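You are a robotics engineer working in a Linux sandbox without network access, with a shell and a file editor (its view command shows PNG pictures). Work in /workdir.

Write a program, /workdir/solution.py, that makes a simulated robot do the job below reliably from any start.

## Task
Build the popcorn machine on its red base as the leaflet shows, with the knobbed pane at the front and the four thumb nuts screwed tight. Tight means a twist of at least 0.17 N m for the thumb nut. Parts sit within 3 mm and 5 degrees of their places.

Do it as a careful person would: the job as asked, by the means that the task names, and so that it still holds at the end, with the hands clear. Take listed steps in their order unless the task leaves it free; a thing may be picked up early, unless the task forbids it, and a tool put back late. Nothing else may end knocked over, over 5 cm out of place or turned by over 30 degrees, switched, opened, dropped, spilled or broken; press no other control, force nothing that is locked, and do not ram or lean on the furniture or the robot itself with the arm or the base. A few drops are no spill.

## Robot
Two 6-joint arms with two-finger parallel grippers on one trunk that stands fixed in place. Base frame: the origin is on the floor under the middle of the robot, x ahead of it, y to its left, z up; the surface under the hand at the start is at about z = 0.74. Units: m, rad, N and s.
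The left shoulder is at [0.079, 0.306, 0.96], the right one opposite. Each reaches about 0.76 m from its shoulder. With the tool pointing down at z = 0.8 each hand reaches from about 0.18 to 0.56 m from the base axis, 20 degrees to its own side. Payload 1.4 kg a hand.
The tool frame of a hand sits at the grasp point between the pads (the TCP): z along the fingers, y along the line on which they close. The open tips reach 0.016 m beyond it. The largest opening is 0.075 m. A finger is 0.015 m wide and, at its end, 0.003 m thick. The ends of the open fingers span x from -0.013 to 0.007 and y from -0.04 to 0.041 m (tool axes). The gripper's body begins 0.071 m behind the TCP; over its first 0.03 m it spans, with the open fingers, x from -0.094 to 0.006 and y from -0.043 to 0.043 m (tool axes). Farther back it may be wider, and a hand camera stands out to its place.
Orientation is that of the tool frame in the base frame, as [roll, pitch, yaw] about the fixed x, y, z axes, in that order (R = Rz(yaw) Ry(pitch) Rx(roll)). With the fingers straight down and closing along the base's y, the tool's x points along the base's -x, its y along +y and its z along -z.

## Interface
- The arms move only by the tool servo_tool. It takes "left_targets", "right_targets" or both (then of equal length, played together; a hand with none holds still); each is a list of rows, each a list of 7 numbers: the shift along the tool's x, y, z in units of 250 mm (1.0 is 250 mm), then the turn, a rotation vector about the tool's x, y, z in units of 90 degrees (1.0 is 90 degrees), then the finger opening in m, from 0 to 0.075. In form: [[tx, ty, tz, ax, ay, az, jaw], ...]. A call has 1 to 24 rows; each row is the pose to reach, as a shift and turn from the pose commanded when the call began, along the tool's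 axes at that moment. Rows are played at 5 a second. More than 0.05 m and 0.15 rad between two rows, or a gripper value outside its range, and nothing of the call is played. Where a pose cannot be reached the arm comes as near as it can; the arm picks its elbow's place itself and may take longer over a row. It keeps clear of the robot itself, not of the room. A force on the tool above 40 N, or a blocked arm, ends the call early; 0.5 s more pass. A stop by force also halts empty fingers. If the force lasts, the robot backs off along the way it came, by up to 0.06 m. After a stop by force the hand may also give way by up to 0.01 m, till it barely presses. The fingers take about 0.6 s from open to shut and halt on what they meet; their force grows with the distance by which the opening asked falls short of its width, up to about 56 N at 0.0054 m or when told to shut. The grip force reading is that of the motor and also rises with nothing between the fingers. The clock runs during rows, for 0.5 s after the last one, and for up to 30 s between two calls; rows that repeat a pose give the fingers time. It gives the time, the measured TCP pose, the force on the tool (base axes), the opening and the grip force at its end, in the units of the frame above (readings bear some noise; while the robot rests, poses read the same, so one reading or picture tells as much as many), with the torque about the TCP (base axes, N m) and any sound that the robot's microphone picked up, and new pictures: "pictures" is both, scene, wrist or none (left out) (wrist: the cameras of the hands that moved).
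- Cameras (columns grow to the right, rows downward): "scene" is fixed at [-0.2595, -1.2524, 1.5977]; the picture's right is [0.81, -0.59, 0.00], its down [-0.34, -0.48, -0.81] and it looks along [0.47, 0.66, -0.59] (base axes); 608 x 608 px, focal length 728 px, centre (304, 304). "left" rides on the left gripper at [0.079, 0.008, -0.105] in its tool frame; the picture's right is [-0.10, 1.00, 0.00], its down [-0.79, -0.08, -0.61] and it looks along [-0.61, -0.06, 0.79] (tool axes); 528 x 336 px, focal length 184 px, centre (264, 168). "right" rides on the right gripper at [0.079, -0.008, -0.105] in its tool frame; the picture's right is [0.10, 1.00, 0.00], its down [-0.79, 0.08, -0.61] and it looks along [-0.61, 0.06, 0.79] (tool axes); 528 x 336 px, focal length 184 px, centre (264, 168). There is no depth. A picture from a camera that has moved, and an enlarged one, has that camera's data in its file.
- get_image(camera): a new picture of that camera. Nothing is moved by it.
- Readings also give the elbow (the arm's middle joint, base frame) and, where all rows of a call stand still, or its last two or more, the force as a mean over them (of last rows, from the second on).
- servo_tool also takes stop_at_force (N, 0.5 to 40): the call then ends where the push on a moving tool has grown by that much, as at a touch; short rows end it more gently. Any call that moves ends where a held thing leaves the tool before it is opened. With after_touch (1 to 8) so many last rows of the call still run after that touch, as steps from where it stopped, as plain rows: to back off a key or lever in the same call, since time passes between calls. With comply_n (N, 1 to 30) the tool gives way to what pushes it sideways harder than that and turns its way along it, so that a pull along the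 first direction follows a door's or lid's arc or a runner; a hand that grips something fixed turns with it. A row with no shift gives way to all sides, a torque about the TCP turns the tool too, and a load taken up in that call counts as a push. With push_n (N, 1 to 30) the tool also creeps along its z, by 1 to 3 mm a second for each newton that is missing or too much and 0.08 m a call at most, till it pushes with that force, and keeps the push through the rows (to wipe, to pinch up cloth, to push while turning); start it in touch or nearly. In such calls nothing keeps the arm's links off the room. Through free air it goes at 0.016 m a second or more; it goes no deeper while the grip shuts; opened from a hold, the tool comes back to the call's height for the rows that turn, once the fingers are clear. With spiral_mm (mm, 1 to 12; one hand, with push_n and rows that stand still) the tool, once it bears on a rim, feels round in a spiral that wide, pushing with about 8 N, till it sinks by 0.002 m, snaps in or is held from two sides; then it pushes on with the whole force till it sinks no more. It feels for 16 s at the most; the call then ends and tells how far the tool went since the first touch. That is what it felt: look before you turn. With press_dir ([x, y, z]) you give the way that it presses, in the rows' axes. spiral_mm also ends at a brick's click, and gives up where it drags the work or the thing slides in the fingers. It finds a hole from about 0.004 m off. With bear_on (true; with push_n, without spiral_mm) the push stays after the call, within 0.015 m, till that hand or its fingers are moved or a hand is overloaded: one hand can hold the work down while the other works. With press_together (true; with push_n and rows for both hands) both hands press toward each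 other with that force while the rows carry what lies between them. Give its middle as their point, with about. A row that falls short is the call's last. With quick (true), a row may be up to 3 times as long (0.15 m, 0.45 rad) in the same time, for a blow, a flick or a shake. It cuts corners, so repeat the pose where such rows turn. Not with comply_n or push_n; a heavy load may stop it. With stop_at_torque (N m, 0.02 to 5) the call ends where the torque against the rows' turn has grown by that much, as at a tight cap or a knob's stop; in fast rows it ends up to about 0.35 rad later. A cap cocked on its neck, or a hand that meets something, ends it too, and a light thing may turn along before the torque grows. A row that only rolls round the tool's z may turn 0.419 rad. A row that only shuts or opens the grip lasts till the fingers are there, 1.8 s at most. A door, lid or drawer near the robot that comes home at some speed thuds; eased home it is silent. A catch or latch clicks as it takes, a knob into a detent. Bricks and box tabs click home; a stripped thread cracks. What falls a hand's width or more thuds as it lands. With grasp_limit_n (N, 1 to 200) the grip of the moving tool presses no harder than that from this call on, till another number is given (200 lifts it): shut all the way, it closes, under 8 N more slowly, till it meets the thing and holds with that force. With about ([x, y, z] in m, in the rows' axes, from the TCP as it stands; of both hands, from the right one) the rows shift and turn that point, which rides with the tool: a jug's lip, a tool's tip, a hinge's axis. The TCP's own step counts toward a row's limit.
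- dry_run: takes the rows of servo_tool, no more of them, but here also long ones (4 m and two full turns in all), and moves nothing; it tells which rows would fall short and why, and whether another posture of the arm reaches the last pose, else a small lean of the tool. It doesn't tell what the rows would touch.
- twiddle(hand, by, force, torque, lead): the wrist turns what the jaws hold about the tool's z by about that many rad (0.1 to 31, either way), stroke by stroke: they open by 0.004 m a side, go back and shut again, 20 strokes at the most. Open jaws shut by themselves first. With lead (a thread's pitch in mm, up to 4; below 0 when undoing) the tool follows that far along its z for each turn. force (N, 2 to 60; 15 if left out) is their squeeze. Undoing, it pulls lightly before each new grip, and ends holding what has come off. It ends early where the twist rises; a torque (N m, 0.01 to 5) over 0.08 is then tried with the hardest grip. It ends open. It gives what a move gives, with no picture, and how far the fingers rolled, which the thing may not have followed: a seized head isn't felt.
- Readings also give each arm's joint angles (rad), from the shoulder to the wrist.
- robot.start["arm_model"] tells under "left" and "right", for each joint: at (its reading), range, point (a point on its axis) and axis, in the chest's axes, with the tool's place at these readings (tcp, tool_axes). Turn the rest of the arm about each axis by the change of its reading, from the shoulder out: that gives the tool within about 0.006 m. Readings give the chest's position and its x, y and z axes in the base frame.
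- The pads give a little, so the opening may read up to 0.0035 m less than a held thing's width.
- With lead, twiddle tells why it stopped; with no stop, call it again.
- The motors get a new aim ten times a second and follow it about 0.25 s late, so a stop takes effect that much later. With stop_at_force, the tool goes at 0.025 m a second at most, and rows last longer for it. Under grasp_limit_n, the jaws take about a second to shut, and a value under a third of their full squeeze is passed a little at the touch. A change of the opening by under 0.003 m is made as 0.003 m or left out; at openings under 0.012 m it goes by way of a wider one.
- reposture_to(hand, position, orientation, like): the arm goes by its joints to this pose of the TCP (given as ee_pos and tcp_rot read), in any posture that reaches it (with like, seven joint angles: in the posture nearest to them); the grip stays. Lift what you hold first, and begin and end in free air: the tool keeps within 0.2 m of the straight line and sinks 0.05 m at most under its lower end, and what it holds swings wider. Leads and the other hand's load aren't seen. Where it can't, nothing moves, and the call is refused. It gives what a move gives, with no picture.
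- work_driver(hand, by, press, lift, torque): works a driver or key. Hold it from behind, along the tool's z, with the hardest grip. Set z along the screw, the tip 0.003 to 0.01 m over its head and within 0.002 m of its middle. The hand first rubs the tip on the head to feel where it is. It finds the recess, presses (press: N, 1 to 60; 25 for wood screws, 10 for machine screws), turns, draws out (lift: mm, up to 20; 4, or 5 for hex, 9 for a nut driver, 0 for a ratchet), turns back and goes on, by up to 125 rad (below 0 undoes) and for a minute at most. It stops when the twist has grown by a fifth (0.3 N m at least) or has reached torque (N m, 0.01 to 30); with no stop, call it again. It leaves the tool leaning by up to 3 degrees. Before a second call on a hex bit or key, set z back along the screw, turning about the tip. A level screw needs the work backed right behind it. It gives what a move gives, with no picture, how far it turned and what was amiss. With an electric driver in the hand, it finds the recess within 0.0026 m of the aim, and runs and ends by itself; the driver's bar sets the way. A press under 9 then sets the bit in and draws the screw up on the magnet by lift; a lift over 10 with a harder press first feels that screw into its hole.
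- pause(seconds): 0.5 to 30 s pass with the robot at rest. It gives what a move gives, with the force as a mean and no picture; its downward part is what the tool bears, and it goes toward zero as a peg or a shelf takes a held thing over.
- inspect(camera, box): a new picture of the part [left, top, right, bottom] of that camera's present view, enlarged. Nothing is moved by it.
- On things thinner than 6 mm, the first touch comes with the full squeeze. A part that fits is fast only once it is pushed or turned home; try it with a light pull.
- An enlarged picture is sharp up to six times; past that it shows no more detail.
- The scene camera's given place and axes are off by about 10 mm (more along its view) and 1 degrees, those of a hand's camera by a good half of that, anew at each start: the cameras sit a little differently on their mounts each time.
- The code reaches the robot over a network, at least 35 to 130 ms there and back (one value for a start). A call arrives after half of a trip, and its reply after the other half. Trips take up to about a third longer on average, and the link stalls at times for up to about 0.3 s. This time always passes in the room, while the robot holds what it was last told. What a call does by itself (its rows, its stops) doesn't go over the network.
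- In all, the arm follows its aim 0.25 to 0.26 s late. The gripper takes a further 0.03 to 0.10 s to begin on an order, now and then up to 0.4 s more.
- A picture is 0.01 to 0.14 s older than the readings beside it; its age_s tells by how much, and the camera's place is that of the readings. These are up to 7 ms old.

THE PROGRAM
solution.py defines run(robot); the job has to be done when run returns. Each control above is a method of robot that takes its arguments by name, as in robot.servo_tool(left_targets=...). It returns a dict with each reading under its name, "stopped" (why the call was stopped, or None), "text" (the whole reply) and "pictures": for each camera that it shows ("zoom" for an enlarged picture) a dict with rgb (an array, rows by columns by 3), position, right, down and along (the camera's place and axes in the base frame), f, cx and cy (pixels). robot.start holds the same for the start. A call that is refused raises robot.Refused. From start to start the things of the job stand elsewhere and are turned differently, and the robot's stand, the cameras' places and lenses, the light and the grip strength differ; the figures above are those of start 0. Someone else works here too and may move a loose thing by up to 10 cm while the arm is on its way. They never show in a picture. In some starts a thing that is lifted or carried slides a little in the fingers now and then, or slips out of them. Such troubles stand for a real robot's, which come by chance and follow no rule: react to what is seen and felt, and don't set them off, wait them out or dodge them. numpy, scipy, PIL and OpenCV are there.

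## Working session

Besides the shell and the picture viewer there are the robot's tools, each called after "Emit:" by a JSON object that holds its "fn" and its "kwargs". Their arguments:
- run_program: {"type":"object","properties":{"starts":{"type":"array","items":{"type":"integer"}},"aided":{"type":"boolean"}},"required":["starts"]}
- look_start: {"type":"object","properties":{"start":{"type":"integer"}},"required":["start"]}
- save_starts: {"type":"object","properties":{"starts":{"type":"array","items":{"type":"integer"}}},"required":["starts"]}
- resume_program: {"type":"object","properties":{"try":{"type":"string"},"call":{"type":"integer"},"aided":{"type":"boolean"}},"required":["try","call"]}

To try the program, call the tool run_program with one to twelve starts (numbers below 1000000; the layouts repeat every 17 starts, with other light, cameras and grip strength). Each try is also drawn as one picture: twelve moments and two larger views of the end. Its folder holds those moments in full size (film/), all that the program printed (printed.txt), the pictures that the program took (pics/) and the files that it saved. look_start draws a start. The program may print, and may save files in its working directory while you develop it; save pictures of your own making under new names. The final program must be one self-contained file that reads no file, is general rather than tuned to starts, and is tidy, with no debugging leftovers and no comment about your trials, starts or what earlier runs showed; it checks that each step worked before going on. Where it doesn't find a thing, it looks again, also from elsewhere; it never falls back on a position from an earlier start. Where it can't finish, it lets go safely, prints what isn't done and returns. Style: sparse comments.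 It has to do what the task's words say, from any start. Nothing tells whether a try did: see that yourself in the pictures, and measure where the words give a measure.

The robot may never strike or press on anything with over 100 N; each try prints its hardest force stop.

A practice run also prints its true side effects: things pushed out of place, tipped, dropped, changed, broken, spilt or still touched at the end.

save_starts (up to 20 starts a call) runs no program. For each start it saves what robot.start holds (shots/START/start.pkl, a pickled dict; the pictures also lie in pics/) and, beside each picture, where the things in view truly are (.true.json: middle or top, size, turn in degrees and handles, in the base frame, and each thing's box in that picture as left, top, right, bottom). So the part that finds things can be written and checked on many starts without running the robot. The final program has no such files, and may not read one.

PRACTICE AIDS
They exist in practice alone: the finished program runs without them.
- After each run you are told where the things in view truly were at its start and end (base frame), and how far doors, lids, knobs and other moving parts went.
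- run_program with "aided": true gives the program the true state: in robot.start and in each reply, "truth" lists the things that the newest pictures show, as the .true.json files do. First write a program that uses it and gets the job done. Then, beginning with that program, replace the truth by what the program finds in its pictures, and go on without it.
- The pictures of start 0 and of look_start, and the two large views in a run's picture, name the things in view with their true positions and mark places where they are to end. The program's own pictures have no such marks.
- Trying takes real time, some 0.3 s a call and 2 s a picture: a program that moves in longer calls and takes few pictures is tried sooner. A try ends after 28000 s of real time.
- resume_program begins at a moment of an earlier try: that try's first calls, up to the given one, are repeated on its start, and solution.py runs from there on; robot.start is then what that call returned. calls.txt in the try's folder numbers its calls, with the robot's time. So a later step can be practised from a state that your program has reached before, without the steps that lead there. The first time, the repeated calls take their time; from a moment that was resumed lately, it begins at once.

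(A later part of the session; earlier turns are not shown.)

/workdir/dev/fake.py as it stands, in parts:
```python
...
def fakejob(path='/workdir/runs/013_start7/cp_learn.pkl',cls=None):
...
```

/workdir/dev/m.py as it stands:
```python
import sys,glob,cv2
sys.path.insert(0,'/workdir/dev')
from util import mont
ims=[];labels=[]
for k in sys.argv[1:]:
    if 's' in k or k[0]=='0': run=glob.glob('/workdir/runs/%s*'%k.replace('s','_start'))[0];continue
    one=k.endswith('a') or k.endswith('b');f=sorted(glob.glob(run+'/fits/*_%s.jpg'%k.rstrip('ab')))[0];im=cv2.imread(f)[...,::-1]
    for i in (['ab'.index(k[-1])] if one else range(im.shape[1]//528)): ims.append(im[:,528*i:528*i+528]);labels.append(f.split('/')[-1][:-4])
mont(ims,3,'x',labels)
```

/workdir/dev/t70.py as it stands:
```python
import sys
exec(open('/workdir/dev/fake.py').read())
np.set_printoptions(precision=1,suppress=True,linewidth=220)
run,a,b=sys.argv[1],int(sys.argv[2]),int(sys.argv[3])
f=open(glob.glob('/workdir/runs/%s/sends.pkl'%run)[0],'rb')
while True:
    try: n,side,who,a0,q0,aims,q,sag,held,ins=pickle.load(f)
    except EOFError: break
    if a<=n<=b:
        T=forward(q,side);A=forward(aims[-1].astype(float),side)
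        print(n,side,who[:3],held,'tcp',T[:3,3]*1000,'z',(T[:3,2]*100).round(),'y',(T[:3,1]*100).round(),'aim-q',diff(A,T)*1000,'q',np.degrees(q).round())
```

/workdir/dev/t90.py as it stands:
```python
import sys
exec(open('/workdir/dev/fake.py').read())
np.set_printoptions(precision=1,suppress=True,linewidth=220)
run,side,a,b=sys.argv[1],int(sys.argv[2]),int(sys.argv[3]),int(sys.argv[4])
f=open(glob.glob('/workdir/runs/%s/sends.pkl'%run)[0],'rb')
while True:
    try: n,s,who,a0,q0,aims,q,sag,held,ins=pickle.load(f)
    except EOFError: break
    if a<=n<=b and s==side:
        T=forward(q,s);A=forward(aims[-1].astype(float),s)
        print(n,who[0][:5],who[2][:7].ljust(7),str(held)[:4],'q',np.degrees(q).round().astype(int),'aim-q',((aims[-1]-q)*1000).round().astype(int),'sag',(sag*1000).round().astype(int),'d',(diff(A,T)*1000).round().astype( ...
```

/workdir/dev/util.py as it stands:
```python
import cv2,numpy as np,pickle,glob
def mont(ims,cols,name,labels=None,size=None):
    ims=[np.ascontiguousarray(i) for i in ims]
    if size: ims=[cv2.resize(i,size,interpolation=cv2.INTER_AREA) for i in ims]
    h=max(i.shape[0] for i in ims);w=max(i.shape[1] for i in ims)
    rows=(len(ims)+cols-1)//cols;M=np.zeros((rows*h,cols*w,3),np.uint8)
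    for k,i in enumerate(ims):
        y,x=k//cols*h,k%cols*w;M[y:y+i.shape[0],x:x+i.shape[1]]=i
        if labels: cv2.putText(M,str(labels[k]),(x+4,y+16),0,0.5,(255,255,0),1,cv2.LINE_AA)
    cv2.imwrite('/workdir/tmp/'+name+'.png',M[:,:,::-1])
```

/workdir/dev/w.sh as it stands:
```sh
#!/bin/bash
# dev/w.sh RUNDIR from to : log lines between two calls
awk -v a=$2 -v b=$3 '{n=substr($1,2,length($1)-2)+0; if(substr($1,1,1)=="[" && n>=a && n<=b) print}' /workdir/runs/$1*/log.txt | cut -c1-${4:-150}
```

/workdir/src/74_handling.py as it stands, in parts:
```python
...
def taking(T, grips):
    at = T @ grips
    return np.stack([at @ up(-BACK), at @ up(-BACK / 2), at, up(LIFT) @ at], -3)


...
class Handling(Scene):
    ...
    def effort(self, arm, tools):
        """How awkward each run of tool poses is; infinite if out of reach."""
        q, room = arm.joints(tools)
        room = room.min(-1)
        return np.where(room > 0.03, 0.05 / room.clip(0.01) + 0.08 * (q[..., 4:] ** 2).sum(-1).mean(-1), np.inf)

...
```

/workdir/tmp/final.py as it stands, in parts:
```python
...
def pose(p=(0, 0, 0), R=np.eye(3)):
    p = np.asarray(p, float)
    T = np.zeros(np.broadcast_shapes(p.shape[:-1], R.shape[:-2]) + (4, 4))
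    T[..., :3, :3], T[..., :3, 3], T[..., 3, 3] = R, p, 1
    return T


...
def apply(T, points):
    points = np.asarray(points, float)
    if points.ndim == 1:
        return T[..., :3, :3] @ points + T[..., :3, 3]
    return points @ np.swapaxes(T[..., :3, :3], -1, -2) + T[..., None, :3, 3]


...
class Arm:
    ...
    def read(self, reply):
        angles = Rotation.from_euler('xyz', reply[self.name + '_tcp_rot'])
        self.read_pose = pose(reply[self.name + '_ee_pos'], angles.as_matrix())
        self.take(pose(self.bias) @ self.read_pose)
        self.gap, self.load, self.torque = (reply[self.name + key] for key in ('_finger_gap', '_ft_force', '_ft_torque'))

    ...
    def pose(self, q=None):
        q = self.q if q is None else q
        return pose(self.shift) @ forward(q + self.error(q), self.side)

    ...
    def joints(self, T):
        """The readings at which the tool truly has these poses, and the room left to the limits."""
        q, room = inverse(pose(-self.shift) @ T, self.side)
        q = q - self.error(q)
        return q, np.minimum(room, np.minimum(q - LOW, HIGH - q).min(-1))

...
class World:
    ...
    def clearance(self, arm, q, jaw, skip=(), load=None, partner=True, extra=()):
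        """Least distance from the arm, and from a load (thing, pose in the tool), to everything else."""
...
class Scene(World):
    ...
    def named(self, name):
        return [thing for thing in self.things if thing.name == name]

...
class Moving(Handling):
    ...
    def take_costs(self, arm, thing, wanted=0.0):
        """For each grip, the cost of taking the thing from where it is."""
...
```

```bash
cd /workdir && dev/w.sh 035_start55 735 830 200 | grep -v TRUTH | head -90; ls runs/035_start55 | grep -E "trouble|lost|posture"
```

```text
[735]    fit 0735_259 base/l 0.69 0.99 [ 1.4 -1.   4.5 -2.9 -0.   0. ]
[735]    fit 0735_260 post/l 0.65 0.17 [-0.3  0.2  0.6 -0.2 -1.  -0. ]
[735]    sight [-2.7 -1.4 -0.1  0.3 -0.5  0.8] [-0.1  0.   0.7 -4.4 -4.  -0.6] [ 1.3 -1.   4.6 -1.9 -1.  -0.4]
[735]    leans []
[735] hover [-1.2  0.6  0.3  2.8 -6.6 -0.2]
[738]    fit 0738_261 base/r 0.82 0.98 [-0.5  0.7 -0.3 -0.3  0.4  0.5]
[738]    fit 0738_262 post/r 0.76 0.50 [ 0.3  0.3 -0.3  1.7  3.  -1.2]
[740]    fit 0740_263 base/l 0.70 0.99 [ 1.8 -1.9  3.2  0.7  0.4 -1.2]
[740]    fit 0740_264 post/l 0.69 0.12 [ 0.3 -0.4  1.5 -6.1 -7.8  0.3]
[740]    sight [-0.3  0.6  0.2  0.7  0.1  0.1] [ 0.1 -0.1  0.1 -0.7 -0.4 -0.2] [ 1.6 -1.7  3.8  0.2 -0.9 -0.6]
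[740]    leans []
[740] hover [ 3.9  0.4 -1.   0.5 -8.9 -9.7]
[743]    fit 0743_265 base/r 0.83 0.98 [ 0.5  0.9 -0.3 -0.3  0.4  1.4]
[743]    fit 0743_266 post/r 0.77 0.49 [ 0.1  0.4 -0.1  2.5  3.8 -1. ]
[745]    fit 0745_267 base/l 0.64 0.99 [ 1.1 -2.5  3.4 -1.  -0.9 -1.3]
[745]    fit 0745_268 post/l 0.70 0.12 [-0.2 -0.   1.  -2.  -2.7 -0.5]
[745]    sight [ 0.6  0.9  0.4 -0.5 -0.3  1.3] [-0.1  0.  -0.2  0.3  1.2  1. ] [ 0.9 -2.6  3.7 -0.6 -2.  -1.3]
[745]    leans []
[745] hover [0.9 1.2 1.8 1.  0.4 3.1]
[746]   landed [-2.8 -2.7 -1.9] [0.7 0.7 0. ] [ 0.7  0.4 -5.1]
[747]   slid [ 2.   2.  -4.8]
[748]   straight [  1.3   0.9 -11.2  -3.2  -4.4  -0.3]
[749]   sunk 0 [ 0.7  1.2 -1.   0.3 -5.1 -4.5]
[750]   sunk 1 [ 1.1  0.7 -0.2 -0.2 -0.9 -2.2]
[754]    fit 0754_269 base/r 0.86 0.97 [-0.5 -0.9  0.6 -0.3  0.2  0.1]
[754]    fit 0754_270 post/r 0.77 0.42 [ 0.5 -0.6 -0.5 -4.3  4.4 -2.1]
[756]    fit 0756_271 base/l 0.70 0.99 [ 1.5 -1.4  2.1 -2.3  1.7 -0.4]
[756]    fit 0756_272 post/l 0.54 0.29 [-0.1 -0.1  0.2  0.6 -3.3 -1.1]
[756]    sight [-0.5 -0.9  0.9 -0.4  1.1 -0.1] [ 0.6 -0.7 -0.2 -6.1  2.1 -2.8] [ 1.3 -1.4  2.4 -1.4  0.5 -1.3]
[756]    leans []
[756] PLACED post [ 0.1  1.2 -1.3  3.5 -5.2 -4.9] 0.26
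[758] CHECKPOINT 7 time 1104
[759] STEP 8 ('post',) wall 1376 cpu 170 sim 1104
[759] direct post inf
[759] relay post left 1.17 [ 293.  -108.1  738.4] [  0.   0. 130.] [-0.  -0.5 -0.9]
[765]    fit 0765_273 post/l 0.61 0.68 [  0.6   2.   -0.7   2.5  -0.3 -13. ]
[767]    fit 0767_274 post/l 0.70 0.66 [ 1.  -0.4 -1.6  1.   0.1 -0.3]
[769] gap post 19.7
[772]    fit 0772_275 post/l 0.69 0.56 [-2.2 -0.  -0.   1.1 20.9  0.3]
[775]    fit 0775_276 post/l 0.70 0.43 [-0.   0.2  0.3 -1.1 -2.6  0.1]
[780] direct post 0.69
[785]    fit 0785_277 post/r 0.00 0.13 [ 3.2  3.1 -0.5 -0.1  1.2 21.7]
[787] CHECKPOINT trouble_0787 time 1154
[787] TROUBLE the post is not where it was persist>install>fetch>pick>pick>grasp:1515
[789] view right 0.28 -0.03 0.0 0.0
[792]    fit 0792_278 post/r 0.00 0.00 [ 10.5 -12.6  -0.    5.4  -4.7 -67.1]
[793] view left 0.27 0.39 0.0 0.0
[796]    fit 0796_279 post/l 0.00 0.00 [  6.4  -0.4   1.2   8.   -4.9 -18. ]
[797] locate post [(np.float64(0.08), array([ 62.3, 138.3,   0. ])), (np.float64(0.56), array([ 42.7, -53.6,  10. ]))]
[797] view right 0.15 0.48 0.1 0.0
[799] locate post [(0.0, array([-260.2, -813.2,  -12.1])), (np.float64(0.29), array([-74.3, -98.3,  -1.4]))]
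[799] direct post inf
[800] CHECKPOINT trouble_0800 time 1188
[800] TROUBLE the post could not be brought within reach persist>install>fetch:1657
[800] direct post inf
[800] relay post right 4.55 [ 595.6 -249.6  748.4] [ 0.   9.4 58.4] [-0.  -1.   0.2]
[803]    fit 0803_280 post/r 0.00 0.45 [ 2.6  8.6 -2.9 -4.6 -5.5 37.5]
[805] CHECKPOINT trouble_0805 time 1196
[805] TROUBLE the post is not where it was persist>install>fetch>relay>pick>pick>grasp:1515
[806] view right 0.26 -0.12 0.0 0.0
[809]    fit 0809_281 post/r 0.39 0.69 [  2.1  -1.1   1.3   0.2  -0.2 -47.5]
[810] direct post inf
[811] CHECKPOINT trouble_0811 time 1210
[811] TROUBLE the post could not be brought within reach persist>install>fetch:1657
[811] direct post inf
[812] CHECKPOINT trouble_0812 time 1210
[812] TROUBLE the post could not be brought within reach persist>install>fetch:1657
[812] direct post inf
[813] CHECKPOINT trouble_0813 time 1210
[813] TROUBLE the post could not be brought within reach persist>install>fetch:1657
[813] direct post inf
[814] CHECKPOINT trouble_0814 time 1210
[814] TROUBLE the post could not be brought within reach persist>install>fetch:1657
[814] direct post inf
[815] CHECKPOINT trouble_0815 time 1210
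[815] TROUBLE the post could not be brought within reach persist>install>fetch:1657
[815] GAVE UP 8 the post could not be brought within reach
[815] END wall 1460 cpu 187 sim 1210
cp_trouble_0177.pkl
cp_trouble_0233.pkl
cp_trouble_0313.pkl
cp_trouble_0407.pkl
cp_trouble_0614.pkl
cp_trouble_0787.pkl
cp_trouble_0800.pkl
cp_trouble_0805.pkl
cp_trouble_0811.pkl
cp_trouble_0812.pkl
cp_trouble_0813.pkl
cp_trouble_0814.pkl
cp_trouble_0815.pkl
lost_413.png
lost_418.png
lost_618.png
lost_622.png
lost_791.png
lost_795.png
lost_808.png
posture_626.png
posture_799.png
trouble_0176.jpg
trouble_0232.jpg
trouble_0312.jpg
trouble_0406.jpg
trouble_0613.jpg
trouble_0786.jpg
trouble_0799.jpg
trouble_0804.jpg
trouble_0810.jpg
trouble_0811.jpg
trouble_0812.jpg
trouble_0813.jpg
trouble_0814.jpg
```

```bash
cd /workdir && cat src/64_kinds.py; cat src/62_search.py
```

```text
# ---------------------------------------------------------------- the parts and where to grip them

def degrees(first, last, step):
    return np.radians(np.arange(first, last + 1e-6, step))


def astride(top, heading, tilt):
    """Tool poses at the top of a round thing, drawn back as they lean so that the pads stay on it."""
    return tool(top - turn(2, heading) @ X * 0.013 * (tilt[:, None] - 0.2).clip(0), heading, tilt)


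def round_grips(z, tilts):
    heading, tilt = grid(degrees(0, 345, 15), tilts)
    return astride(z * MM * Z, heading, tilt), 0.3 * abs(tilt - 0.15)


def flat_grips(points, tilts, headings=(0, PI)):
    index, heading, tilt = grid(range(len(points)), headings, tilts)
    points = np.array(points, float)[index.astype(int)]
    return tool(points[:, :3] * MM, heading, tilt), points[:, 3] + 0.3 * abs(tilt - 0.1)


def wall_grips(radius, z, angles, tilts, cost=0.0):
    poses, costs = flat_grips([(0, radius, z, cost)], tilts)
    return (upright((0, 0, 0), angles)[:, None] @ poses).reshape(-1, 4, 4), np.tile(costs, len(angles))


def joined(*families):
    return tuple(np.concatenate(column) for column in zip(*families))


def toppled(shape, tilt):
    """The pose of a shape that has tipped by this angle and rests over the origin."""
    hull = shape.hull @ turn(0, tilt).T
    return pose(-np.r_[(hull.min(0) + hull.max(0))[:2] / 2, hull[:, 2].min()], turn(0, tilt))


class Kind:
    """A shape, its level that shows best from above, grips with their costs and the width they close on, and how it may fall."""

    def __init__(self, shape, level, width, grips, floor=0.0, squeeze=200, falls=()):
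        self.shape, self.level, self.width, self.floor = shape, level * MM, width * MM, floor * MM
        self.falls = [toppled(shape, np.radians(tilt)) for tilt in falls]
        self.grips, self.costs = grips
        self.opening, self.least = min(self.width + 0.018, OPEN), max(self.width - 0.0065, 0.0008)
        self.squeeze, self.passable = squeeze, level > 60 and width < 5


def plate_grips(a, z, lower):
    """Grips on the top edge of an upright plate, and on its sides at these heights."""
    top = [(x, 0, z, abs(x) / 250) for x in np.linspace(12 - a / 2, a / 2 - 12, 7)]
    sides = [flat_grips([(x, 0, low, 0.4) for low in lower], degrees(45, 105, 15), [heading])
             for x, heading in ((10 - a / 2, 0), (a / 2 - 10, PI))]
    return joined(flat_grips(top, degrees(-30, 70, 10)), *sides)


def pane_kind(a, knob=False):
    return Kind(pane_shape(a, knob), 129, 3, plate_grips(a, 119, (70, 95, 115)))


def socket_grips():
    walls = [([(i * 94.1, j * 65, -8, 0) for i, j in CORNERS], (-PI / 2, PI / 2)), ([(i * 80, j * 79.1, -8, 0) for i, j in CORNERS], (0, PI))]
    poses, costs = joined(*(flat_grips(points, degrees(14, 34, 10), headings) for points, headings in walls))
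    return poses @ pose((-0.0005, 0, -0.016)), costs


def post_grips():
    """Grips across a standing post, and shallow ones for a post that lies on the table."""
    headings = degrees(0, 270, 90)
    shallow, costs = flat_grips([(0, 0, z, 1.5) for z in (60, 80, 100, 120, 140)], degrees(40, 100, 10), headings)
    return joined(flat_grips([(0, 0, z, abs(z - 130) / 500) for z in (70, 100, 130, 150)], degrees(-30, 100, 10), headings),
                  (shallow @ pose(-0.0095 * Z), costs))


TILTS = degrees(-20, 50, 10)
KINDS = {
    'base': Kind(base_shape(), 50, 7.8, socket_grips(), floor=50),
    'pan': Kind(pan_shape(), 20, 3, joined(wall_grips(47.5, 22, np.array([0, PI]), TILTS),
                                           wall_grips(62.5, 22, np.array([1, 3]) * PI / 2, TILTS, 0.2))),
    'heater': Kind(heater_shape(), 22, 51, round_grips(20, TILTS)),
    'pot': Kind(pot_shape(), 48, 4, wall_grips(42.5, 48, degrees(0, 345, 15), TILTS)),
    'stirrer': Kind(stirrer_shape(), 8, 18, round_grips(29, TILTS)),
    'lid': Kind(lid_shape(), 7, 21, round_grips(31, TILTS)),
    'post': Kind(post_shape(), 157, 20, post_grips(), falls=[90]),
    'narrow pane': pane_kind(118),
    'wide pane': pane_kind(148),
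    'knobbed pane': pane_kind(148, True),
    'roof': Kind(roof_shape(), 8, 16, flat_grips([(x, -10, 27, abs(x) / 100) for x in (-20, 0, 20)], TILTS)),
    'nut': Kind(nut_shape(), 14, 24.6, round_grips(19.5, TILTS), falls=[90, 180]),
    'cup': Kind(cup_shape(), 42, 40, round_grips(44, TILTS), squeeze=12, falls=[67, 107]),
    'sign': Kind(sign_shape(), 62, 4, plate_grips(110, 56, [48])),
}
RACKS = (
    ('pane rack', pane_rack(), 0.134, [('sign', (0, 0, 13)), ('knobbed pane', (0, 50, 5)), ('narrow pane', (0, 100, 5)),
                                       ('narrow pane', (0, 150, 5)), ('wide pane', (0, 200, 5))]),
    ('post rack', post_rack(), 0.163, [('post', (0, y, 6)) for y in (-90, -30, 30, 90)]),
)


# ---------------------------------------------------------------- finding things on the table

CELL = 0.0025
AREA = np.array([(0.16, -0.84), (0.86, 0.54)])
LYING = spread_of((10, 10, 1.5), (6, 6, 150))
TUMBLED = spread_of((10, 10, 2), (80, 80, 200))
ROUGH = spread_of((20, 20, 15), (40, 40, 150))


def table_grey(pictures, table):
    points = grid(np.arange(0.3, 0.7, 0.01), np.arange(-0.6, 0.4, 0.01), [table]).T
    colours = np.concatenate([p.sample(p.project(points)[None])[0][p.shows(points, hand_screen(p))] for p in pictures])
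    return np.median(colours[np.ptp(colours, axis=1) < 0.35 * colours.max(1)], 0)


class Survey:
    """Pictures of the table, seen as maps of edges and colours at any height."""

    def __init__(self, world, pictures):
        self.world, self.pictures, self.maps = world, pictures, {}
        for picture in pictures:
            picture.place()
        self.cells = np.stack(np.meshgrid(*(np.arange(*span, CELL) for span in AREA.T), indexing='ij'), -1)

    def map(self, level):
        if level not in self.maps:
            points = np.dstack([self.cells, np.full(self.cells.shape[:2], self.world.table + level)])
            total, weights = np.zeros((*points.shape[:2], 2 + len(COLOURS))), 1e-6
            for picture in self.pictures:
                coarse = points[::4, ::4]
                seen = picture.shows(coarse.reshape(-1, 3), hand_screen(picture)).reshape(coarse.shape[:2])
                seen = cv2.resize(cv2.erode(np.uint8(seen), np.ones((2, 2))), points.shape[1::-1], interpolation=cv2.INTER_NEAREST)
                pixels = picture.project(points)
                weight = np.float32(seen / norm(points - picture.T[:3, 3], axis=-1) ** 4)[..., None]
                total = total + weight * np.dstack([edge_field(picture.sample(pixels), 1), colour_scores(picture, pixels)])
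                weights = weights + weight
            self.maps[level] = np.float32(total / weights)
        return self.maps[level]

    def propose(self, shape, level, count):
        """Upright poses at which the shape's edges and colours at that level fit the map best."""
        lines = shape.lines[(abs(shape.lines[..., 2] - level) < 0.0035).all(1)]
        lengths = norm(lines[:, 1] - lines[:, 0], axis=1)
        index = np.repeat(np.arange(len(lines)), 1 + (lengths / CELL).astype(int))
        share = (np.arange(len(index)) - np.searchsorted(index, index) + 0.5) / np.bincount(index)[index]
        points = lines[index, 0] + share[:, None] * (lines[index, 1] - lines[index, 0])
        spots = shape.spots[abs(shape.spots[:, 2] - level) < 0.022]
        radius = norm(np.r_[points, spots[:, :3]][:, :2], axis=1).max()
        half, layers = int(radius / CELL) + 2, self.map(level)
        best, best_yaw = np.full(layers.shape[:2], -1.0), np.zeros(layers.shape[:2])
        for yaw in np.arange(0, shape.period + 1e-6, min(0.2, 0.009 / radius)):
            R, kernel = turn(2, yaw), np.zeros((2 * half + 1, 2 * half + 1, layers.shape[2]), np.float32)
            along = unit(lines[index, 1] - lines[index, 0]) @ R.T
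            i, j = (np.round((points @ R.T)[:, :2] / CELL).astype(int) + half).T
            np.add.at(kernel[..., :2], (i, j), doubled(along * (1, -1, 0)) * 2 / len(points))
            i, j = (np.round((spots[:, :3] @ R.T)[:, :2] / CELL).astype(int) + half).T
            np.add.at(kernel, (i, j, 2 + spots[:, 3].astype(int)), 1 / len(spots))
            response = sum(cv2.filter2D(layers[..., k], -1, kernel[..., k], borderType=cv2.BORDER_CONSTANT)
                           for k in range(layers.shape[2]) if kernel[..., k].any())
            best_yaw[response > best] = yaw
            best = np.maximum(best, response)
        return [upright((*self.cells[i, j], self.world.table), best_yaw[i, j]) for j, i in peaks_of(best, count, 9)]

    def judge(self, shape, T, thing=None, spread=LYING, count=3):
        """The pose fitted in the pictures that show the place best, and how well it looks there."""
        points, ranked = apply(T, shape.hull[::max(1, len(shape.hull) // 40)]), []
        for picture in self.pictures:
            if picture.shows(points).mean() > 0.4:
                screens = hand_screen(picture) + self.world.screens(picture.arm, thing)
                ranked.append((picture.shows(points, screens).mean() ** 2 / norm(picture.T[:3, 3] - T[:3, 3]), picture, screens))
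        results = []
        for worth, picture, screens in sorted(ranked, key=lambda item: -item[0])[:count]:
            view = (shape, picture, screens)
            fitted, score = fit([view], T, spread, 50 if spread is ROUGH else 12)[:2]
            results.append((score * colour_match(view, fitted), worth, fitted))
        if not results:
            return 0.0, T
        score = np.average([r[0] for r in results], weights=[r[1] + 1e-6 for r in results])
        return score, max(results, key=lambda r: r[0] * r[1])[2]

    def find(self, kind, spread=LYING, thing=None, fall=None, hints=(), avoid=()):
        """The likeliest place where a thing of this kind stands, or lies after a fall, as (score, pose)."""
        found, rest = [], pose(kind.floor * Z) if fall is None else fall
        outline = Shape(2 * PI if abs(rest[2, 2]) < 0.9 else kind.shape.period).add(kind.shape, rest)
        long = fall is not None and kind.level > 0.1
        turns = 1 if outline.period < 2 * PI else 2 if long or fall is None else 6
        for T in [*hints, *self.propose(outline, kind.level if fall is None else outline.hull[:, 2].max() - 0.003, 30)]:
            middle = apply(T, [(0, 0, 0.008 + 0.02 * long)])
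            if len(found) < 5 * turns and all(other.distance(middle)[0] > 0.004 for other in (*self.world.things, *avoid) if other is not thing):
                found += [self.judge(kind.shape, T @ upright((0, 0, 0), 2 * PI * k / turns) @ rest, thing, spread) for k in range(turns)]
        return max(found, key=lambda r: r[0], default=(0.0, np.eye(4)))

    def locate(self, thing, avoid=()):
        """Where and how a thing most likely is, as (score, pose)."""
        found = [self.find(thing.kind, thing=thing, avoid=avoid)]
        hints = upright((*found[0][1][:2, 3], self.world.table), np.array([0, PI / 6])) if thing.kind.level < 0.1 else ()
        found += [self.find(thing.kind, TUMBLED, thing, fall, hints, avoid) for fall in thing.kind.falls]
        log('locate', thing.name, [(round(score, 2), diff(T, thing.pose())[:3] * 1000) for score, T in found])
        # A nut that is upside down shows all the edges of an upright one, and more.
        score, T = max(found, key=lambda r: r[0] * (1.2 if r[1][2, 2] < -0.9 else 1))
        if thing.name == 'post' and T[2, 2] < 0.5:
            stud, ends = stud_shape(z=15.4, h=17), (T, T @ about(thing.kind.level / 2 * Z, PI * X))
            T = max(ends, key=lambda end: self.judge(stud, end @ pose(thing.kind.level * Z), thing, spread_of(1.5, 10))[0])
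        return score, T
```

```bash
cd /workdir && python dev/t90.py 035_start55 1 760 790; python dev/t70.py 035_start55 772 787 | cut -c1-170; python - <<'E'
import cv2,numpy as np
r='/workdir/runs/035_start55/'
a=[cv2.imread(r+n) for n in('after_7.jpg','trouble_0786.jpg')]
b=cv2.imread(r+'posture_799.png')
cv2.imwrite('/workdir/tmp/x.png',np.vstack([np.hstack(a),np.pad(np.hstack([b,cv2.imread(r+'lost_808.png')]),((0,0),(0,1216-1056),(0,0)))]))
E
```

```text
761 glide grasp   None q [-13  29  81  38  -5 -11] aim-q [ 18  14  -2 -21  -7   7] sag [0 0 0 0 0 0] d [  7   9  -4   8 -10  17] 
762 steer reach   None q [-13  30  81  37  -5 -11] aim-q [ 22  10   0 -17  -8  14] sag [0 0 0 0 0 0] d [ 6 12 -3 13 -9 15] 
763 steer reach   None q [-13  30  81  37  -5 -11] aim-q [ 21 -16  22 -18 -11  10] sag [10  0  6 -9  0  4] d [  1  13   2  12 -15  18] 
764 steer reach   None q [-12  30  81  36  -5 -11] aim-q [ 18 -17  19 -14 -12   0] sag [ 10  -2  12 -10  -3   4] d [  1  11   3   7 -14  24] 
766 steer reach   None q [-12  36  80  32  -5  -9] aim-q [ 16  10  -1 -15   0  13] sag [10 -3 12 -9 -3  5] d [ 4  8 -3  6 -6  5] 
768 steer reach   None q [-11  39  78  31  -5  -9] aim-q [ 17  11   2 -22  -4  13] sag [10 -3  9 -9 -4  5] d [  5   9  -4   8 -10   8] 
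769 grip pick    None q [-11  39  78  31  -5  -9] aim-q [ 16  11   2 -22  -6   6] sag [ 10  -3   9 -13  -4   5] d [  5   9  -4   6 -10  14] 
770 steer reach   post q [-12  38  73  38  -5  -9] aim-q [ 13 -28 -14  -1  -3   4] sag [ 10  -3   9 -13  -4   5] d [  6   6  19  -3 -42  11] 
771 steer reach   post q [-11  37  72  39  -5  -9] aim-q [ 15 -25 -12  -8  -2  -2] sag [ 10 -14  -5  -9  -4   5] d [  7   7  18  -8 -44  18] 
774 glide set_dow post q [-62  25  91  30  -5  -9] aim-q [  6   9  -4 -10  -3   3] sag [ 10 -14  -5 -11  -4   5] d [ 4 -1 -1 -3 -6  5] 
776 steer reach   post q [-62  27  95  25  -4  -9] aim-q [  8  10   3 -27   1  -4] sag [ 10 -14  -5 -11  -4   5] d [  5  -2  -3 -14  -4  10] 
777 steer reach   post q [-62  28  95  24  -4  -9] aim-q [ 15  13  -8 -18  -4  -2] sag [ 10  -3  -5 -19  -4   5] d [ 10  -1  -1 -10  -9  19] 
778 steer set_dow post q [-62  28  96  23  -5  -9] aim-q [ 13  33   9 -33  -3   6] sag [ 10  -1  -6 -14  -4   5] d [  7   2 -15  11   0   9] 
779 let_g relay   None q [-63  28  96  23  -4  -9] aim-q [ 7 -1  0 -1 -3 -3] sag [0 0 0 0 0 0] d [ 4  2  1 -2 -2 11] 
780 steer let_go  None q [-64  23  97  28  -4  -9] aim-q [  4 -10  12   4  -8 -10] sag [0 0 0 0 0 0] d [ 1  5  0  6  1 17] 
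782 glide rest    None q [ 58 -21 104  68   0   0] aim-q [ 19 -25  25   5   2   6] sag [0 0 0 0 0 0] d [-8 -4 -3 -3  3 13] 
774 1 ['glide', 'travel', 'set_down'] post tcp [ 291.1 -119.6  927.1] z [ 34. -46. -82.] y [79. 62. -2.] aim-q [ 4.4 -1.1 -1.4 -3.3 -5.9  5.1] q [-62.  25.  91.  30.  -5.
776 1 ['steer', 'line', 'reach'] post tcp [ 287. -120.  891.] z [ 32. -45. -83.] y [79. 61. -2.] aim-q [  4.9  -2.4  -3.1 -13.7  -3.5   9.8] q [-62.  27.  95.  25.  -4.  
777 1 ['steer', 'line', 'reach'] post tcp [ 289.4 -120.9  887.7] z [ 33. -45. -83.] y [79. 62. -2.] aim-q [  9.5  -1.2  -1.5 -10.4  -8.7  18.6] q [-62.  28.  95.  24.  -4
778 1 ['steer', 'line', 'set_down'] post tcp [ 285.7 -117.   878.1] z [ 32. -44. -84.] y [79. 61. -2.] aim-q [  6.6   1.9 -14.9  11.2  -0.4   8.7] q [-62.  28.  96.  23. 
779 1 ['let_go', 'set_down', 'relay'] None tcp [ 282.2 -118.5  877.6] z [ 31. -44. -84.] y [80. 60. -2.] aim-q [ 3.5  1.5  0.6 -1.6 -1.9 11.3] q [-63.  28.  96.  23.  -4.
780 1 ['steer', 'line', 'let_go'] None tcp [ 267.6 -107.2  910. ] z [ 31. -45. -84.] y [80. 59. -2.] aim-q [ 0.8  4.7 -0.2  5.5  0.8 17.2] q [-64.  23.  97.  28.  -4.  -9
782 1 ['glide', 'travel', 'rest'] None tcp [ 187.6  503.9 1062.7] z [ 25.  41. -88.] y [-85.  53.  -0.] aim-q [-7.6 -3.9 -2.7 -3.4  3.3 12.5] q [ 58. -21. 104.  68.  -0. 
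783 -1 ['glide', 'travel', 'grasp'] None tcp [ 279.7 -101.1  934.8] z [ 19.  16. -97.] y [-58.  82.   2.] aim-q [ -1.5   0.8  -8.3 -11.1   9.1   6.2] q [ 41.   2. 112.  5
784 -1 ['steer', 'line', 'reach'] None tcp [ 277.5 -101.9  928.2] z [ 18.  15. -97.] y [-58.  81.   2.] aim-q [ -0.7   1.2  -7.  -14.7   4.6   8.2] q [ 42.   3. 113.  51.
786 -1 ['steer', 'line', 'grasp'] None tcp [277.7 -99.9 926. ] z [ 18.  15. -97.] y [-59.  81.   2.] aim-q [ -0.3   0.2  -5.9 -12.9   0.3   2.2] q [ 42.   3. 113.  50.   
```

View /workdir/tmp/x.png

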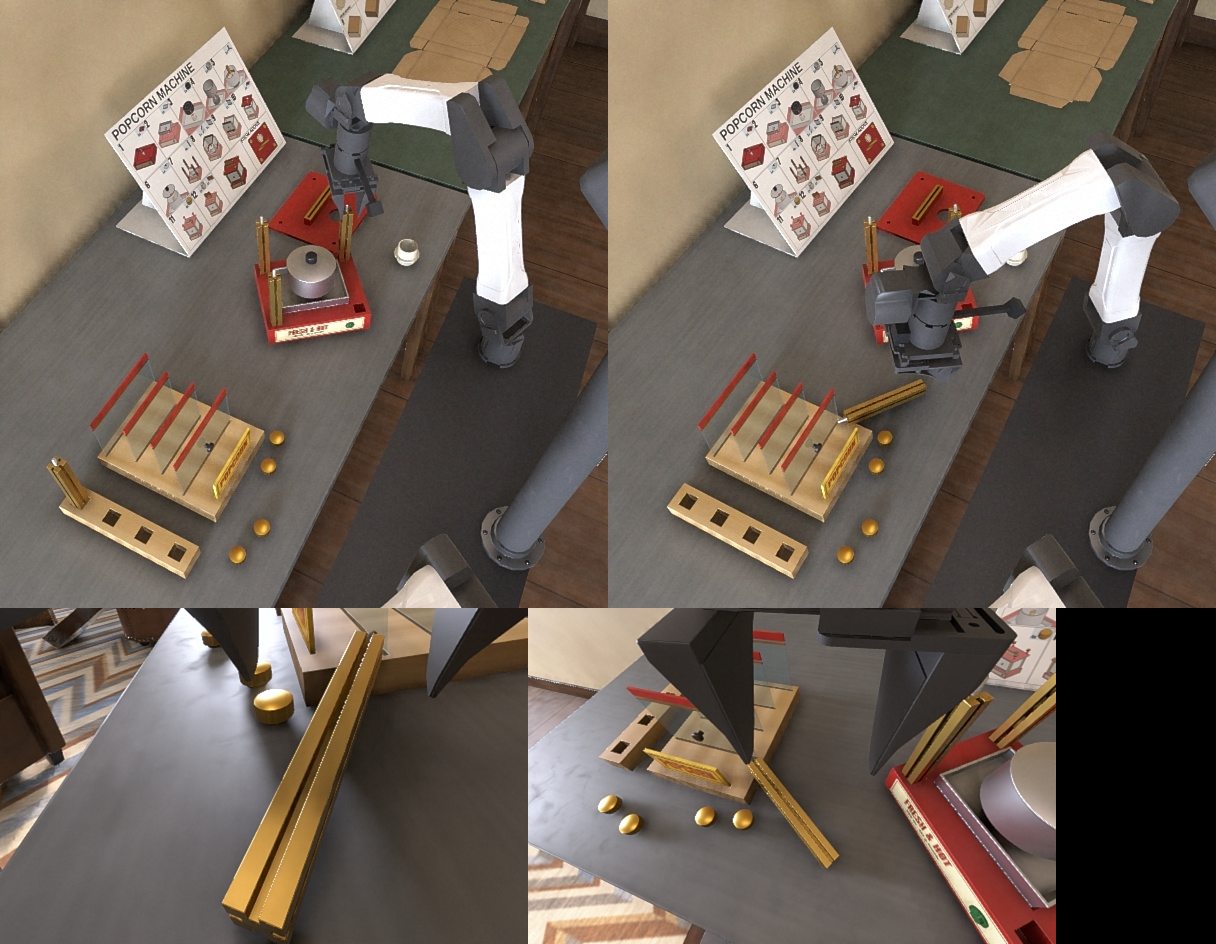

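```bash
cd /workdir && python dev/m.py 035s55 775 785; ls runs/035_start55/film; grep -v Setback runs/035_start55/printed.txt | head; for r in runs/03[2-5]_*; do awk -v r=$r '/relay post/{n++; armed=1} /PLACED post/{armed=0} /TROUBLE/{if(armed){t=t" "$1$3$4$5$6$7; armed=0}} END{if(n) print r,n,t}' $r/log.txt; done
```

```text
00_0s.png
01_53s.png
02_150s.png
03_235s.png
04_342s.png
05_489s.png
06_675s.png
07_804s.png
08_914s.png
09_1104s.png
10_1211s.png
11_1214s.png
runs/032_start10 4 
runs/032_start11 4 
runs/032_start13 4 
runs/032_start6 4 
runs/032_start8 3 
runs/032_start9 3 
runs/033_start0 1 
runs/033_start12 5  [507]thepostisnotwhere
runs/033_start14 3 
runs/033_start15 1 
runs/033_start16 4 
runs/033_start2 1 
runs/033_start5 5  [446]thepostisnotwhere
runs/033_start7 4 
runs/034_start23 3 
runs/034_start25 3 
runs/034_start26 3 
runs/034_start27 3 
runs/034_start28 4 
runs/034_start29 11  [559]thepostisnotwhere [596]therightarmisheld [603]therightarmisheld [610]therightarmisheld [617]therightarmisheld [624]therightarmisheld [631]therightarmisheld [638]therightarmisheld
runs/034_start30 4  [531]therightarmwasstopped
runs/034_start31 3 
runs/034_start32 2 
runs/034_start35 4  [662]thepostisnotwhere
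runs/034_start37 2 
runs/034_start38 3 
runs/035_start34 1 
runs/035_start36 1 
runs/035_start39 4 
runs/035_start40 4 
runs/035_start41 3 
runs/035_start42 3 
runs/035_start45 4 
runs/035_start46 3 
runs/035_start48 8  [429]theleftarmisheld [437]theleftarmisheld [444]theleftarmisheld [452]theleftarmisheld [459]theleftarmisheld [467]theleftarmisheld [474]theleftarmisheld [482]theleftarmisheld
runs/035_start50 4 
runs/035_start54 2 
runs/035_start55 5  [614]thepostisnotwhere [787]thepostisnotwhere [805]thepostisnotwhereTraceback (most recent call last):
  File "/workdir/dev/m.py", line 7, in <module>
    one=k.endswith('a') or k.endswith('b');f=sorted(glob.glob(run+'/fits/*_%s.jpg'%k.rstrip('ab')))[0];im=cv2.imread(f)[...,::-1]
                                             ~~~~~~~~~~~~~~~~~~~~~~~~~~~~~~~~~~~~~~~~~~~~~~~~~~~~~~^^^
IndexError: list index out of range
```

View /workdir/tmp/x.png

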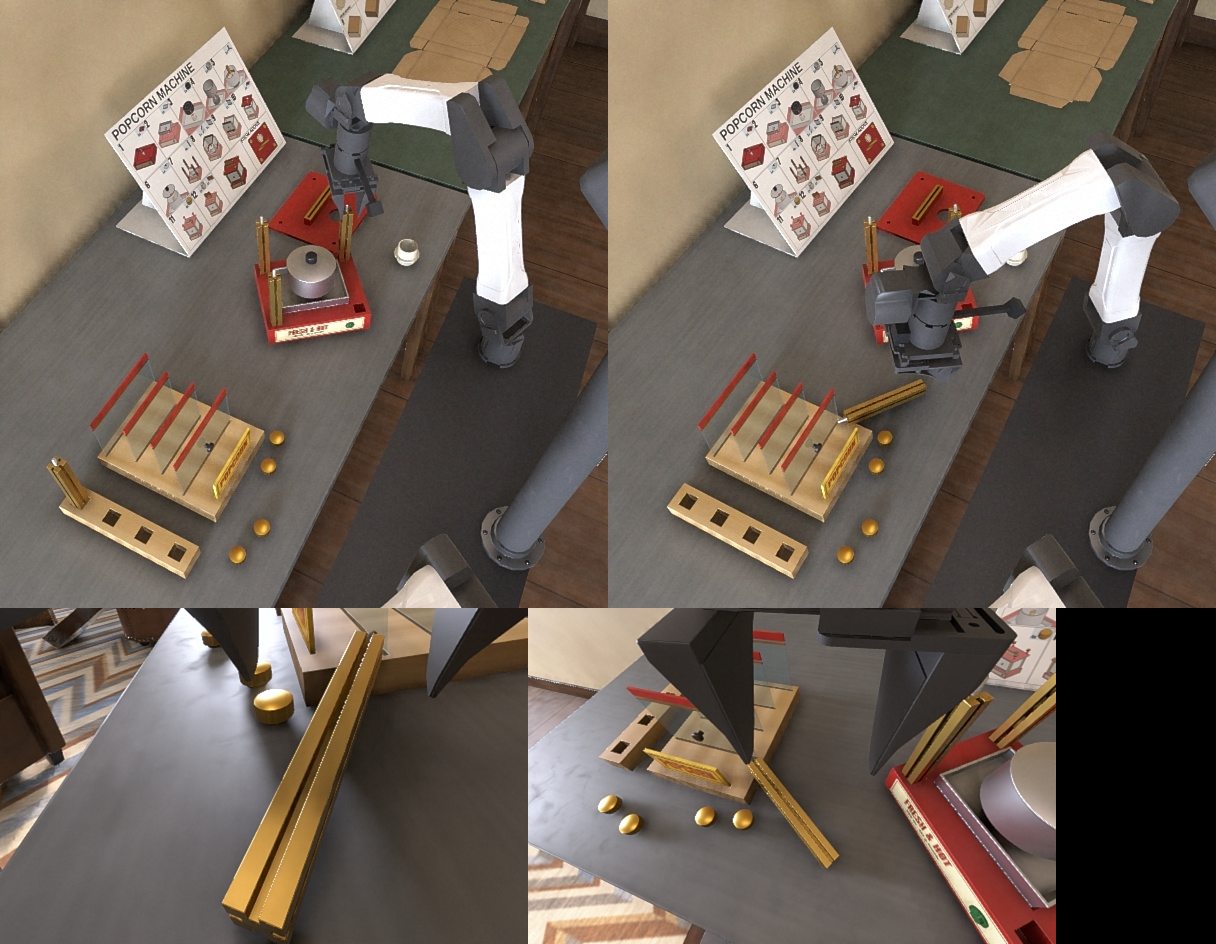

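```bash
cd /workdir && python dev/m.py 035s55 276 277; dev/w.sh 035_start55 590 640 170 | grep -v "TRUTH\|  fit" | head -50;  python dev/t70.py 035_start55 596 612 | cut -c1-150
```

```text
[597] gap post 19.7
[607] direct post 0.68
[614] CHECKPOINT trouble_0614 time 867
[614] TROUBLE the post is not where it was persist>install>fetch>pick>pick>grasp:1515
[616] view right 0.28 0.01 0.0 0.0
[620] view left 0.28 0.42 0.0 0.0
[624] locate post [(np.float64(0.06), array([ 27.9, 156.9,  -0.6])), (np.float64(0.44), array([ 15.1, -40.8,   9.7]))]
[624] view right 0.18 -0.04 0.0 0.0
[626] locate post [(np.float64(0.02), array([ 67. ,  26.3, -10.6])), (np.float64(0.5), array([-1.2,  8.3,  1.2]))]
[626] direct post 4.89
[626] relay post right 3.33 [ 281.7 -681.5  738.4] [  0.    9.4 141.6] [-0.  -1.  -0.2]
[634] gap post 19.7
596 1 ['steer', 'line', 'reach'] None tcp [453.2 201.8 879.7] z [ 54.  -3. -84.] y [  3. 100.  -2.] aim-q [  6.8   5.5  -1.2   5.8 -10.3   9.3] q [-15
597 1 ['grip', 'grasp', 'pick'] None tcp [453.6 201.9 879.9] z [ 54.  -3. -84.] y [  3. 100.  -2.] aim-q [  6.4   5.4  -1.4   5.8 -10.2   9.3] q [-15.
598 1 ['steer', 'line', 'reach'] post tcp [450.8 202.1 915.7] z [ 52.  -3. -85.] y [  3. 100.  -2.] aim-q [  6.8   4.3  11.4  -2.2 -35.6  14.5] q [-15
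599 1 ['steer', 'line', 'reach'] post tcp [452.2 203.2 918. ] z [ 53.  -3. -85.] y [  3. 100.  -2.] aim-q [  9.3   4.2  12.7 -10.1 -46.9  22.8] q [-15
602 1 ['glide', 'travel', 'set_down'] post tcp [ 275.4 -138.9  930. ] z [ 35. -45. -82.] y [77. 64. -3.] aim-q [ 7.  -1.  -9.9  2.7  0.9  5.2] q [-65.
604 1 ['steer', 'line', 'reach'] post tcp [ 275.7 -138.3  887. ] z [ 33. -44. -83.] y [77. 63. -3.] aim-q [ 8.2  0.1 -5.  -3.9 -6.7  5.9] q [-65.  30.
605 1 ['steer', 'line', 'set_down'] post tcp [ 272.5 -135.4  878.2] z [ 32. -43. -85.] y [78. 63. -2.] aim-q [  6.3   0.2 -16.8  -0.5   1.1   8.9] q [
606 1 ['let_go', 'set_down', 'relay'] None tcp [ 269.4 -135.6  876.9] z [ 32. -42. -85.] y [78. 62. -2.] aim-q [ 3.2  0.2  1.3 -4.4 -0.1  8.9] q [-65.
607 1 ['steer', 'line', 'let_go'] None tcp [ 253.  -124.7  909. ] z [ 31. -44. -84.] y [79. 61. -2.] aim-q [ 2.3  4.6  0.4 11.3  1.2 17.4] q [-67.  25
609 1 ['glide', 'travel', 'rest'] None tcp [ 186.5  500.9 1060.7] z [ 25.  41. -87.] y [-85.  53.  -0.] aim-q [-6.5 -0.9 -0.7 -5.2  3.2 12.2] q [ 58. 
610 -1 ['glide', 'travel', 'grasp'] None tcp [ 266.9 -116.2  932.3] z [ 19.  16. -97.] y [-59.  80.   2.] aim-q [-2.5 -0.1 -6.  -9.5  7.6  8.8] q [ 41
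611 -1 ['steer', 'line', 'reach'] None tcp [ 266.3 -116.3  926.6] z [ 18.  16. -97.] y [-60.  80.   2.] aim-q [ -2.9  -0.6  -5.2 -15.1   7.   11.6] q 
```

View /workdir/tmp/x.png

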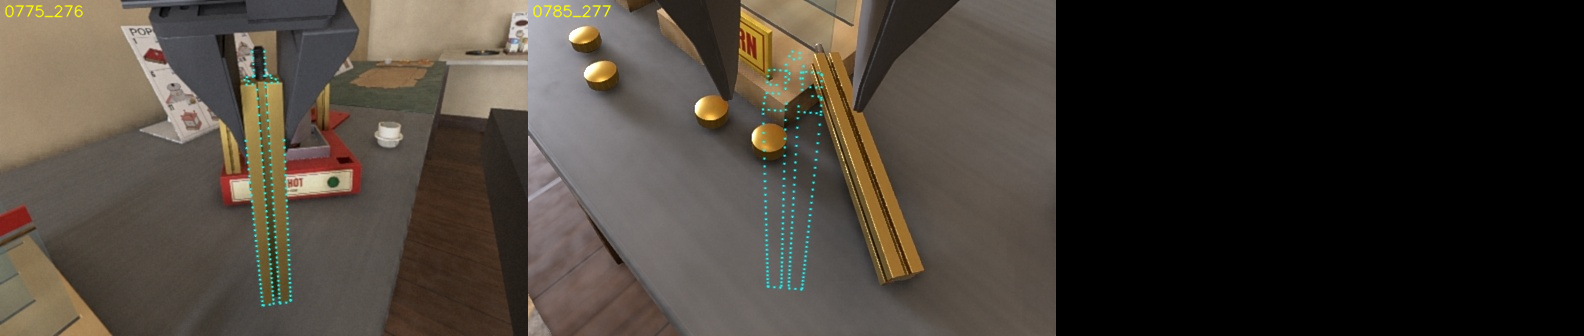

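```bash
cd /workdir && cat dev/fake.py | head -50; cat > dev/t92.py <<'E'
import sys
exec(open('/workdir/dev/fake.py').read())
np.set_printoptions(precision=2,suppress=True,linewidth=220)
for cp in sys.argv[1:]:
    job=fakejob(cp)
    t=[t for t in job.named('post') if not t.fitted][0]
    T=t.pose();print(cp,'foot',T[:3,3]*1000,'top',apply(T,0.157*Z)*1000,'table',job.table);print(T[:3,:3])
    for arm in(job.right,job.left):
        runs=taking(T,t.kind.grips);e=job.effort(arm,runs);c=job.take_costs(arm,t)
        print(arm.name,'effort ok',np.isfinite(e).sum(),'take ok',np.isfinite(c).sum())
        for k in np.flatnonzero(np.isfinite(e)):
            q=arm.joints(runs[k,:3])[0]
            print('   ',t.kind.grips[k][:3,3]*1000,t.kind.grips[k][:3,2],round(c[k],2),job.clearance(arm,q,t.kind.opening,partner=False)*1000, job.clearance(arm,q,t.kind.opening,[t],partner=False)*1000) if t.kind.costs[k]>1 else 0
E
python dev/t92.py 035_start55/cp_trouble_0800.pkl 035_start55/cp_trouble_0811.pkl | awk 'NR<200' | grep -v "inf" | head -60; grep TRUTH runs/035_start55/log.txt | tail -1 | cut -c1-600
```

```text
exec(open('/workdir/dev/load.py').read())
import time,types
def log(*a): pass
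def fakejob(path='/workdir/runs/013_start7/cp_learn.pkl',cls=None):
    n,things,arms,rest,start=pickle.load(open(path,'rb'));robot=types.SimpleNamespace(start=start);job=(cls or Job)(robot);vars(job).update(rest)
    for d in things:
        t=Thing(d['name'],None,None);vars(t).update(d);job.things.append(t)
        if d['shape'] is None: t.kind=KINDS[t.name];t.shape=t.kind.shape
        else: t.kind=None;t.shape=Shape();vars(t.shape).update(d['shape'])
    def deref(c): return c and(getattr(job,c[1]) if c[0]=='arm' else job.things[c[1]])
    for t in job.things: t.carrier=deref(t.carrier)
    for k,d in arms.items(): a=getattr(job,k);vars(a).update(d);a.held=deref(a.held)
    job.base=job.named('base')[0];return job
from lay import layout
NAMES={'popcorn machine base':'base','steel pan':'pan','heater ring':'heater','popping pot':'pot','brass stirrer':'stirrer','popping pot lid':'lid','corner post':'post','serving pane':'knobbed pane','machine roof':'roof','popcorn sign':'sign','kernel cup':'cup'}
def fakeworld(k):
    job=fakejob();job.things=[];job.table=.74
    for a in(job.left,job.right): a.offset=a.offset*0;a.shift=np.zeros(3)
    for t in layout(k):
        n=NAMES.get(t['name'],t['name']);c=t['centre'];yaw=np.radians(t['yaw'])
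        if n=='sign':
            R=upright((c[0],c[1],.74),yaw)
            for (name,rack,_,slots),T in zip(RACKS,(R,upright((c[0]+.1,c[1]+.155,.74),yaw))):
                job.things.append(Thing(name,rack,T))
                for kind,at in slots: job.add(kind,T@pose(np.array(at)*MM))
            job.table_edge=c[0]-.138
        elif n in KINDS and 'pane' not in n and n!='post': job.add(n,upright((c[0],c[1],.74+KINDS[n].floor+.002*(n=='roof')),yaw))
    job.base=job.named('base')[0];return job
def loadfit(run,k):
    f=sorted(glob.glob('/workdir/runs/%s*/fits/*_%s.pkl'%(run,k)))[0];d=pickle.load(open(f,'rb'));name,T,prior,score,pics=d[:5];views=[]
    shape=KINDS[name[:-2]].shape if name[:-2] in KINDS else KINDS['base'].shape
    for rgb,fo,c,PT,tl,jaw,grey,sc in pics:
        p=Picture.__new__(Picture);p.rgb,p.f,p.centre,p.T,p.tool,p.jaw=rgb,fo,c,PT,tl,jaw;p.size=np.array(rgb.shape[1::-1]);p.smooth=cv2.GaussianBlur(rgb.astype(np.float32),(0,0),.7);p.arm=types.SimpleNamespace(grey=grey)
        scr=[]
        for so,op,ST,g in sc:
            s=Shape();s.solids,s.opaque=so,op;scr.append((s,ST,g))
        views.append((shape,p,scr))
    return name,T,prior,score,views
[759] TRUTH 7 [('pan', [-1.0, 1.0, 6.0], 0), ('heater', [-1.0, 1.0, 10.0], 0), ('pot', [-1.0, 1.0, 45.0], 0), ('stirrer', [-5.0, 9.0, 42.0], 0), ('lid', [-1.0, 3.0, 78.0], 0), ('post', [-80.0, 66.0, 59.0], 0), ('post', [-81.0, -64.0, 59.0], 0), ('post', [80.0, 65.0, 59.0], 0)]Traceback (most recent call last):
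  File "/workdir/dev/t92.py", line 5, in <module>
    job=fakejob(cp)
  File "<string>", line 5, in fakejob
FileNotFoundError: [Errno 2] No such file or directory: '035_start55/cp_trouble_0800.pkl'
```

```bash
cd /workdir && python dev/t92.py runs/035_start55/cp_trouble_0800.pkl runs/035_start55/cp_trouble_0811.pkl > tmp/o.txt; grep -v "^    " tmp/o.txt; grep "^    " tmp/o.txt | awk 'NR%6==0' | head -40
```

```text
runs/035_start55/cp_trouble_0800.pkl foot [ 345.87 -125.09  749.06] top [424.89   9.58 765.44] table 0.7383825935119575
[[-0.86 -0.    0.5 ]
 [ 0.5  -0.12  0.86]
 [ 0.06  0.99  0.1 ]]
right effort ok 29 take ok 1
left effort ok 94 take ok 0
runs/035_start55/cp_trouble_0811.pkl foot [ 347.95 -126.21  750.32] top [433.27   4.56 766.74] table 0.7383825935119575
[[-0.84 -0.01  0.54]
 [ 0.54 -0.12  0.83]
 [ 0.06  0.99  0.1 ]]
right effort ok 29 take ok 0
left effort ok 91 take ok 0
    [ 0.    9.36 81.65] [-0.   -0.98 -0.17] inf [ -3.52 -16.66 -24.76] [ -3.52 -16.66 -24.76]
    [  0.     9.36 121.65] [-0.   -0.98 -0.17] inf [ -9.85 -20.97 -30.26] [ -9.85 -20.97 -30.26]
    [ 0.    6.11 67.28] [-0.   -0.64 -0.77] inf [-30.84 -37.56 -35.49] [-30.84 -37.56 -35.49]
    [ 0.    6.11 87.28] [-0.   -0.64 -0.77] inf [-32.16 -47.55 -36.98] [-32.16 -47.55 -36.98]
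    [ 0.    9.36 78.35] [-0.   -0.98  0.17] inf [  7.83  -3.22 -10.32] [  7.83  -3.22 -10.32]
    [  0.    9.5 100. ] [-0. -1.  0.] inf [  3.14 -15.5  -25.63] [  3.14 -15.5  -25.63]
    [  0.     8.93 123.25] [-0.   -0.94 -0.34] inf [-14.1  -19.68 -22.07] [-14.1  -19.68 -22.07]
    [  0.     7.28 146.11] [-0.   -0.77 -0.64] inf [-31.36 -34.35 -35.17] [-31.36 -34.35 -35.17]
    [ 0.    8.93 63.25] [-0.   -0.94 -0.34] inf [-16.43 -30.79 -30.12] [-16.43 -30.79 -30.12]
    [ 0.   9.5 80. ] [-0. -1.  0.] inf [  9.06 -15.91 -17.33] [  9.06 -15.91 -17.33]
    [  0.    9.5 120. ] [-0. -1.  0.] inf [ -7.73 -18.26 -30.67] [ -7.73 -18.26 -30.67]
    [ 0.    7.28 66.11] [-0.   -0.77 -0.64] inf [-20.85 -21.64 -31.11] [-20.85 -21.64 -31.11]
    [ 0.    6.11 87.28] [-0.   -0.64 -0.77] inf [-31.72 -39.27 -48.38] [-31.72 -39.27 -48.38]
    [ 0.    9.36 78.35] [-0.   -0.98  0.17] inf [ 15.56  -6.09 -17.7 ] [ 15.56  -6.09 -17.7 ]
    [  0.     9.36 101.65] [-0.   -0.98 -0.17] inf [-11.   -21.26 -32.2 ] [-11.   -21.26 -32.2 ]
    [  0.     8.23 124.75] [-0.   -0.87 -0.5 ] inf [-17.24 -27.48 -28.16] [-17.24 -27.48 -28.16]
    [  0.     6.11 147.28] [-0.   -0.64 -0.77] inf [-18.93 -22.95 -33.51] [-18.93 -22.95 -33.51]
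    [  0.     9.36 138.35] [-0.   -0.98  0.17] inf [  2.36 -14.49 -26.13] [  2.36 -14.49 -26.13]
```

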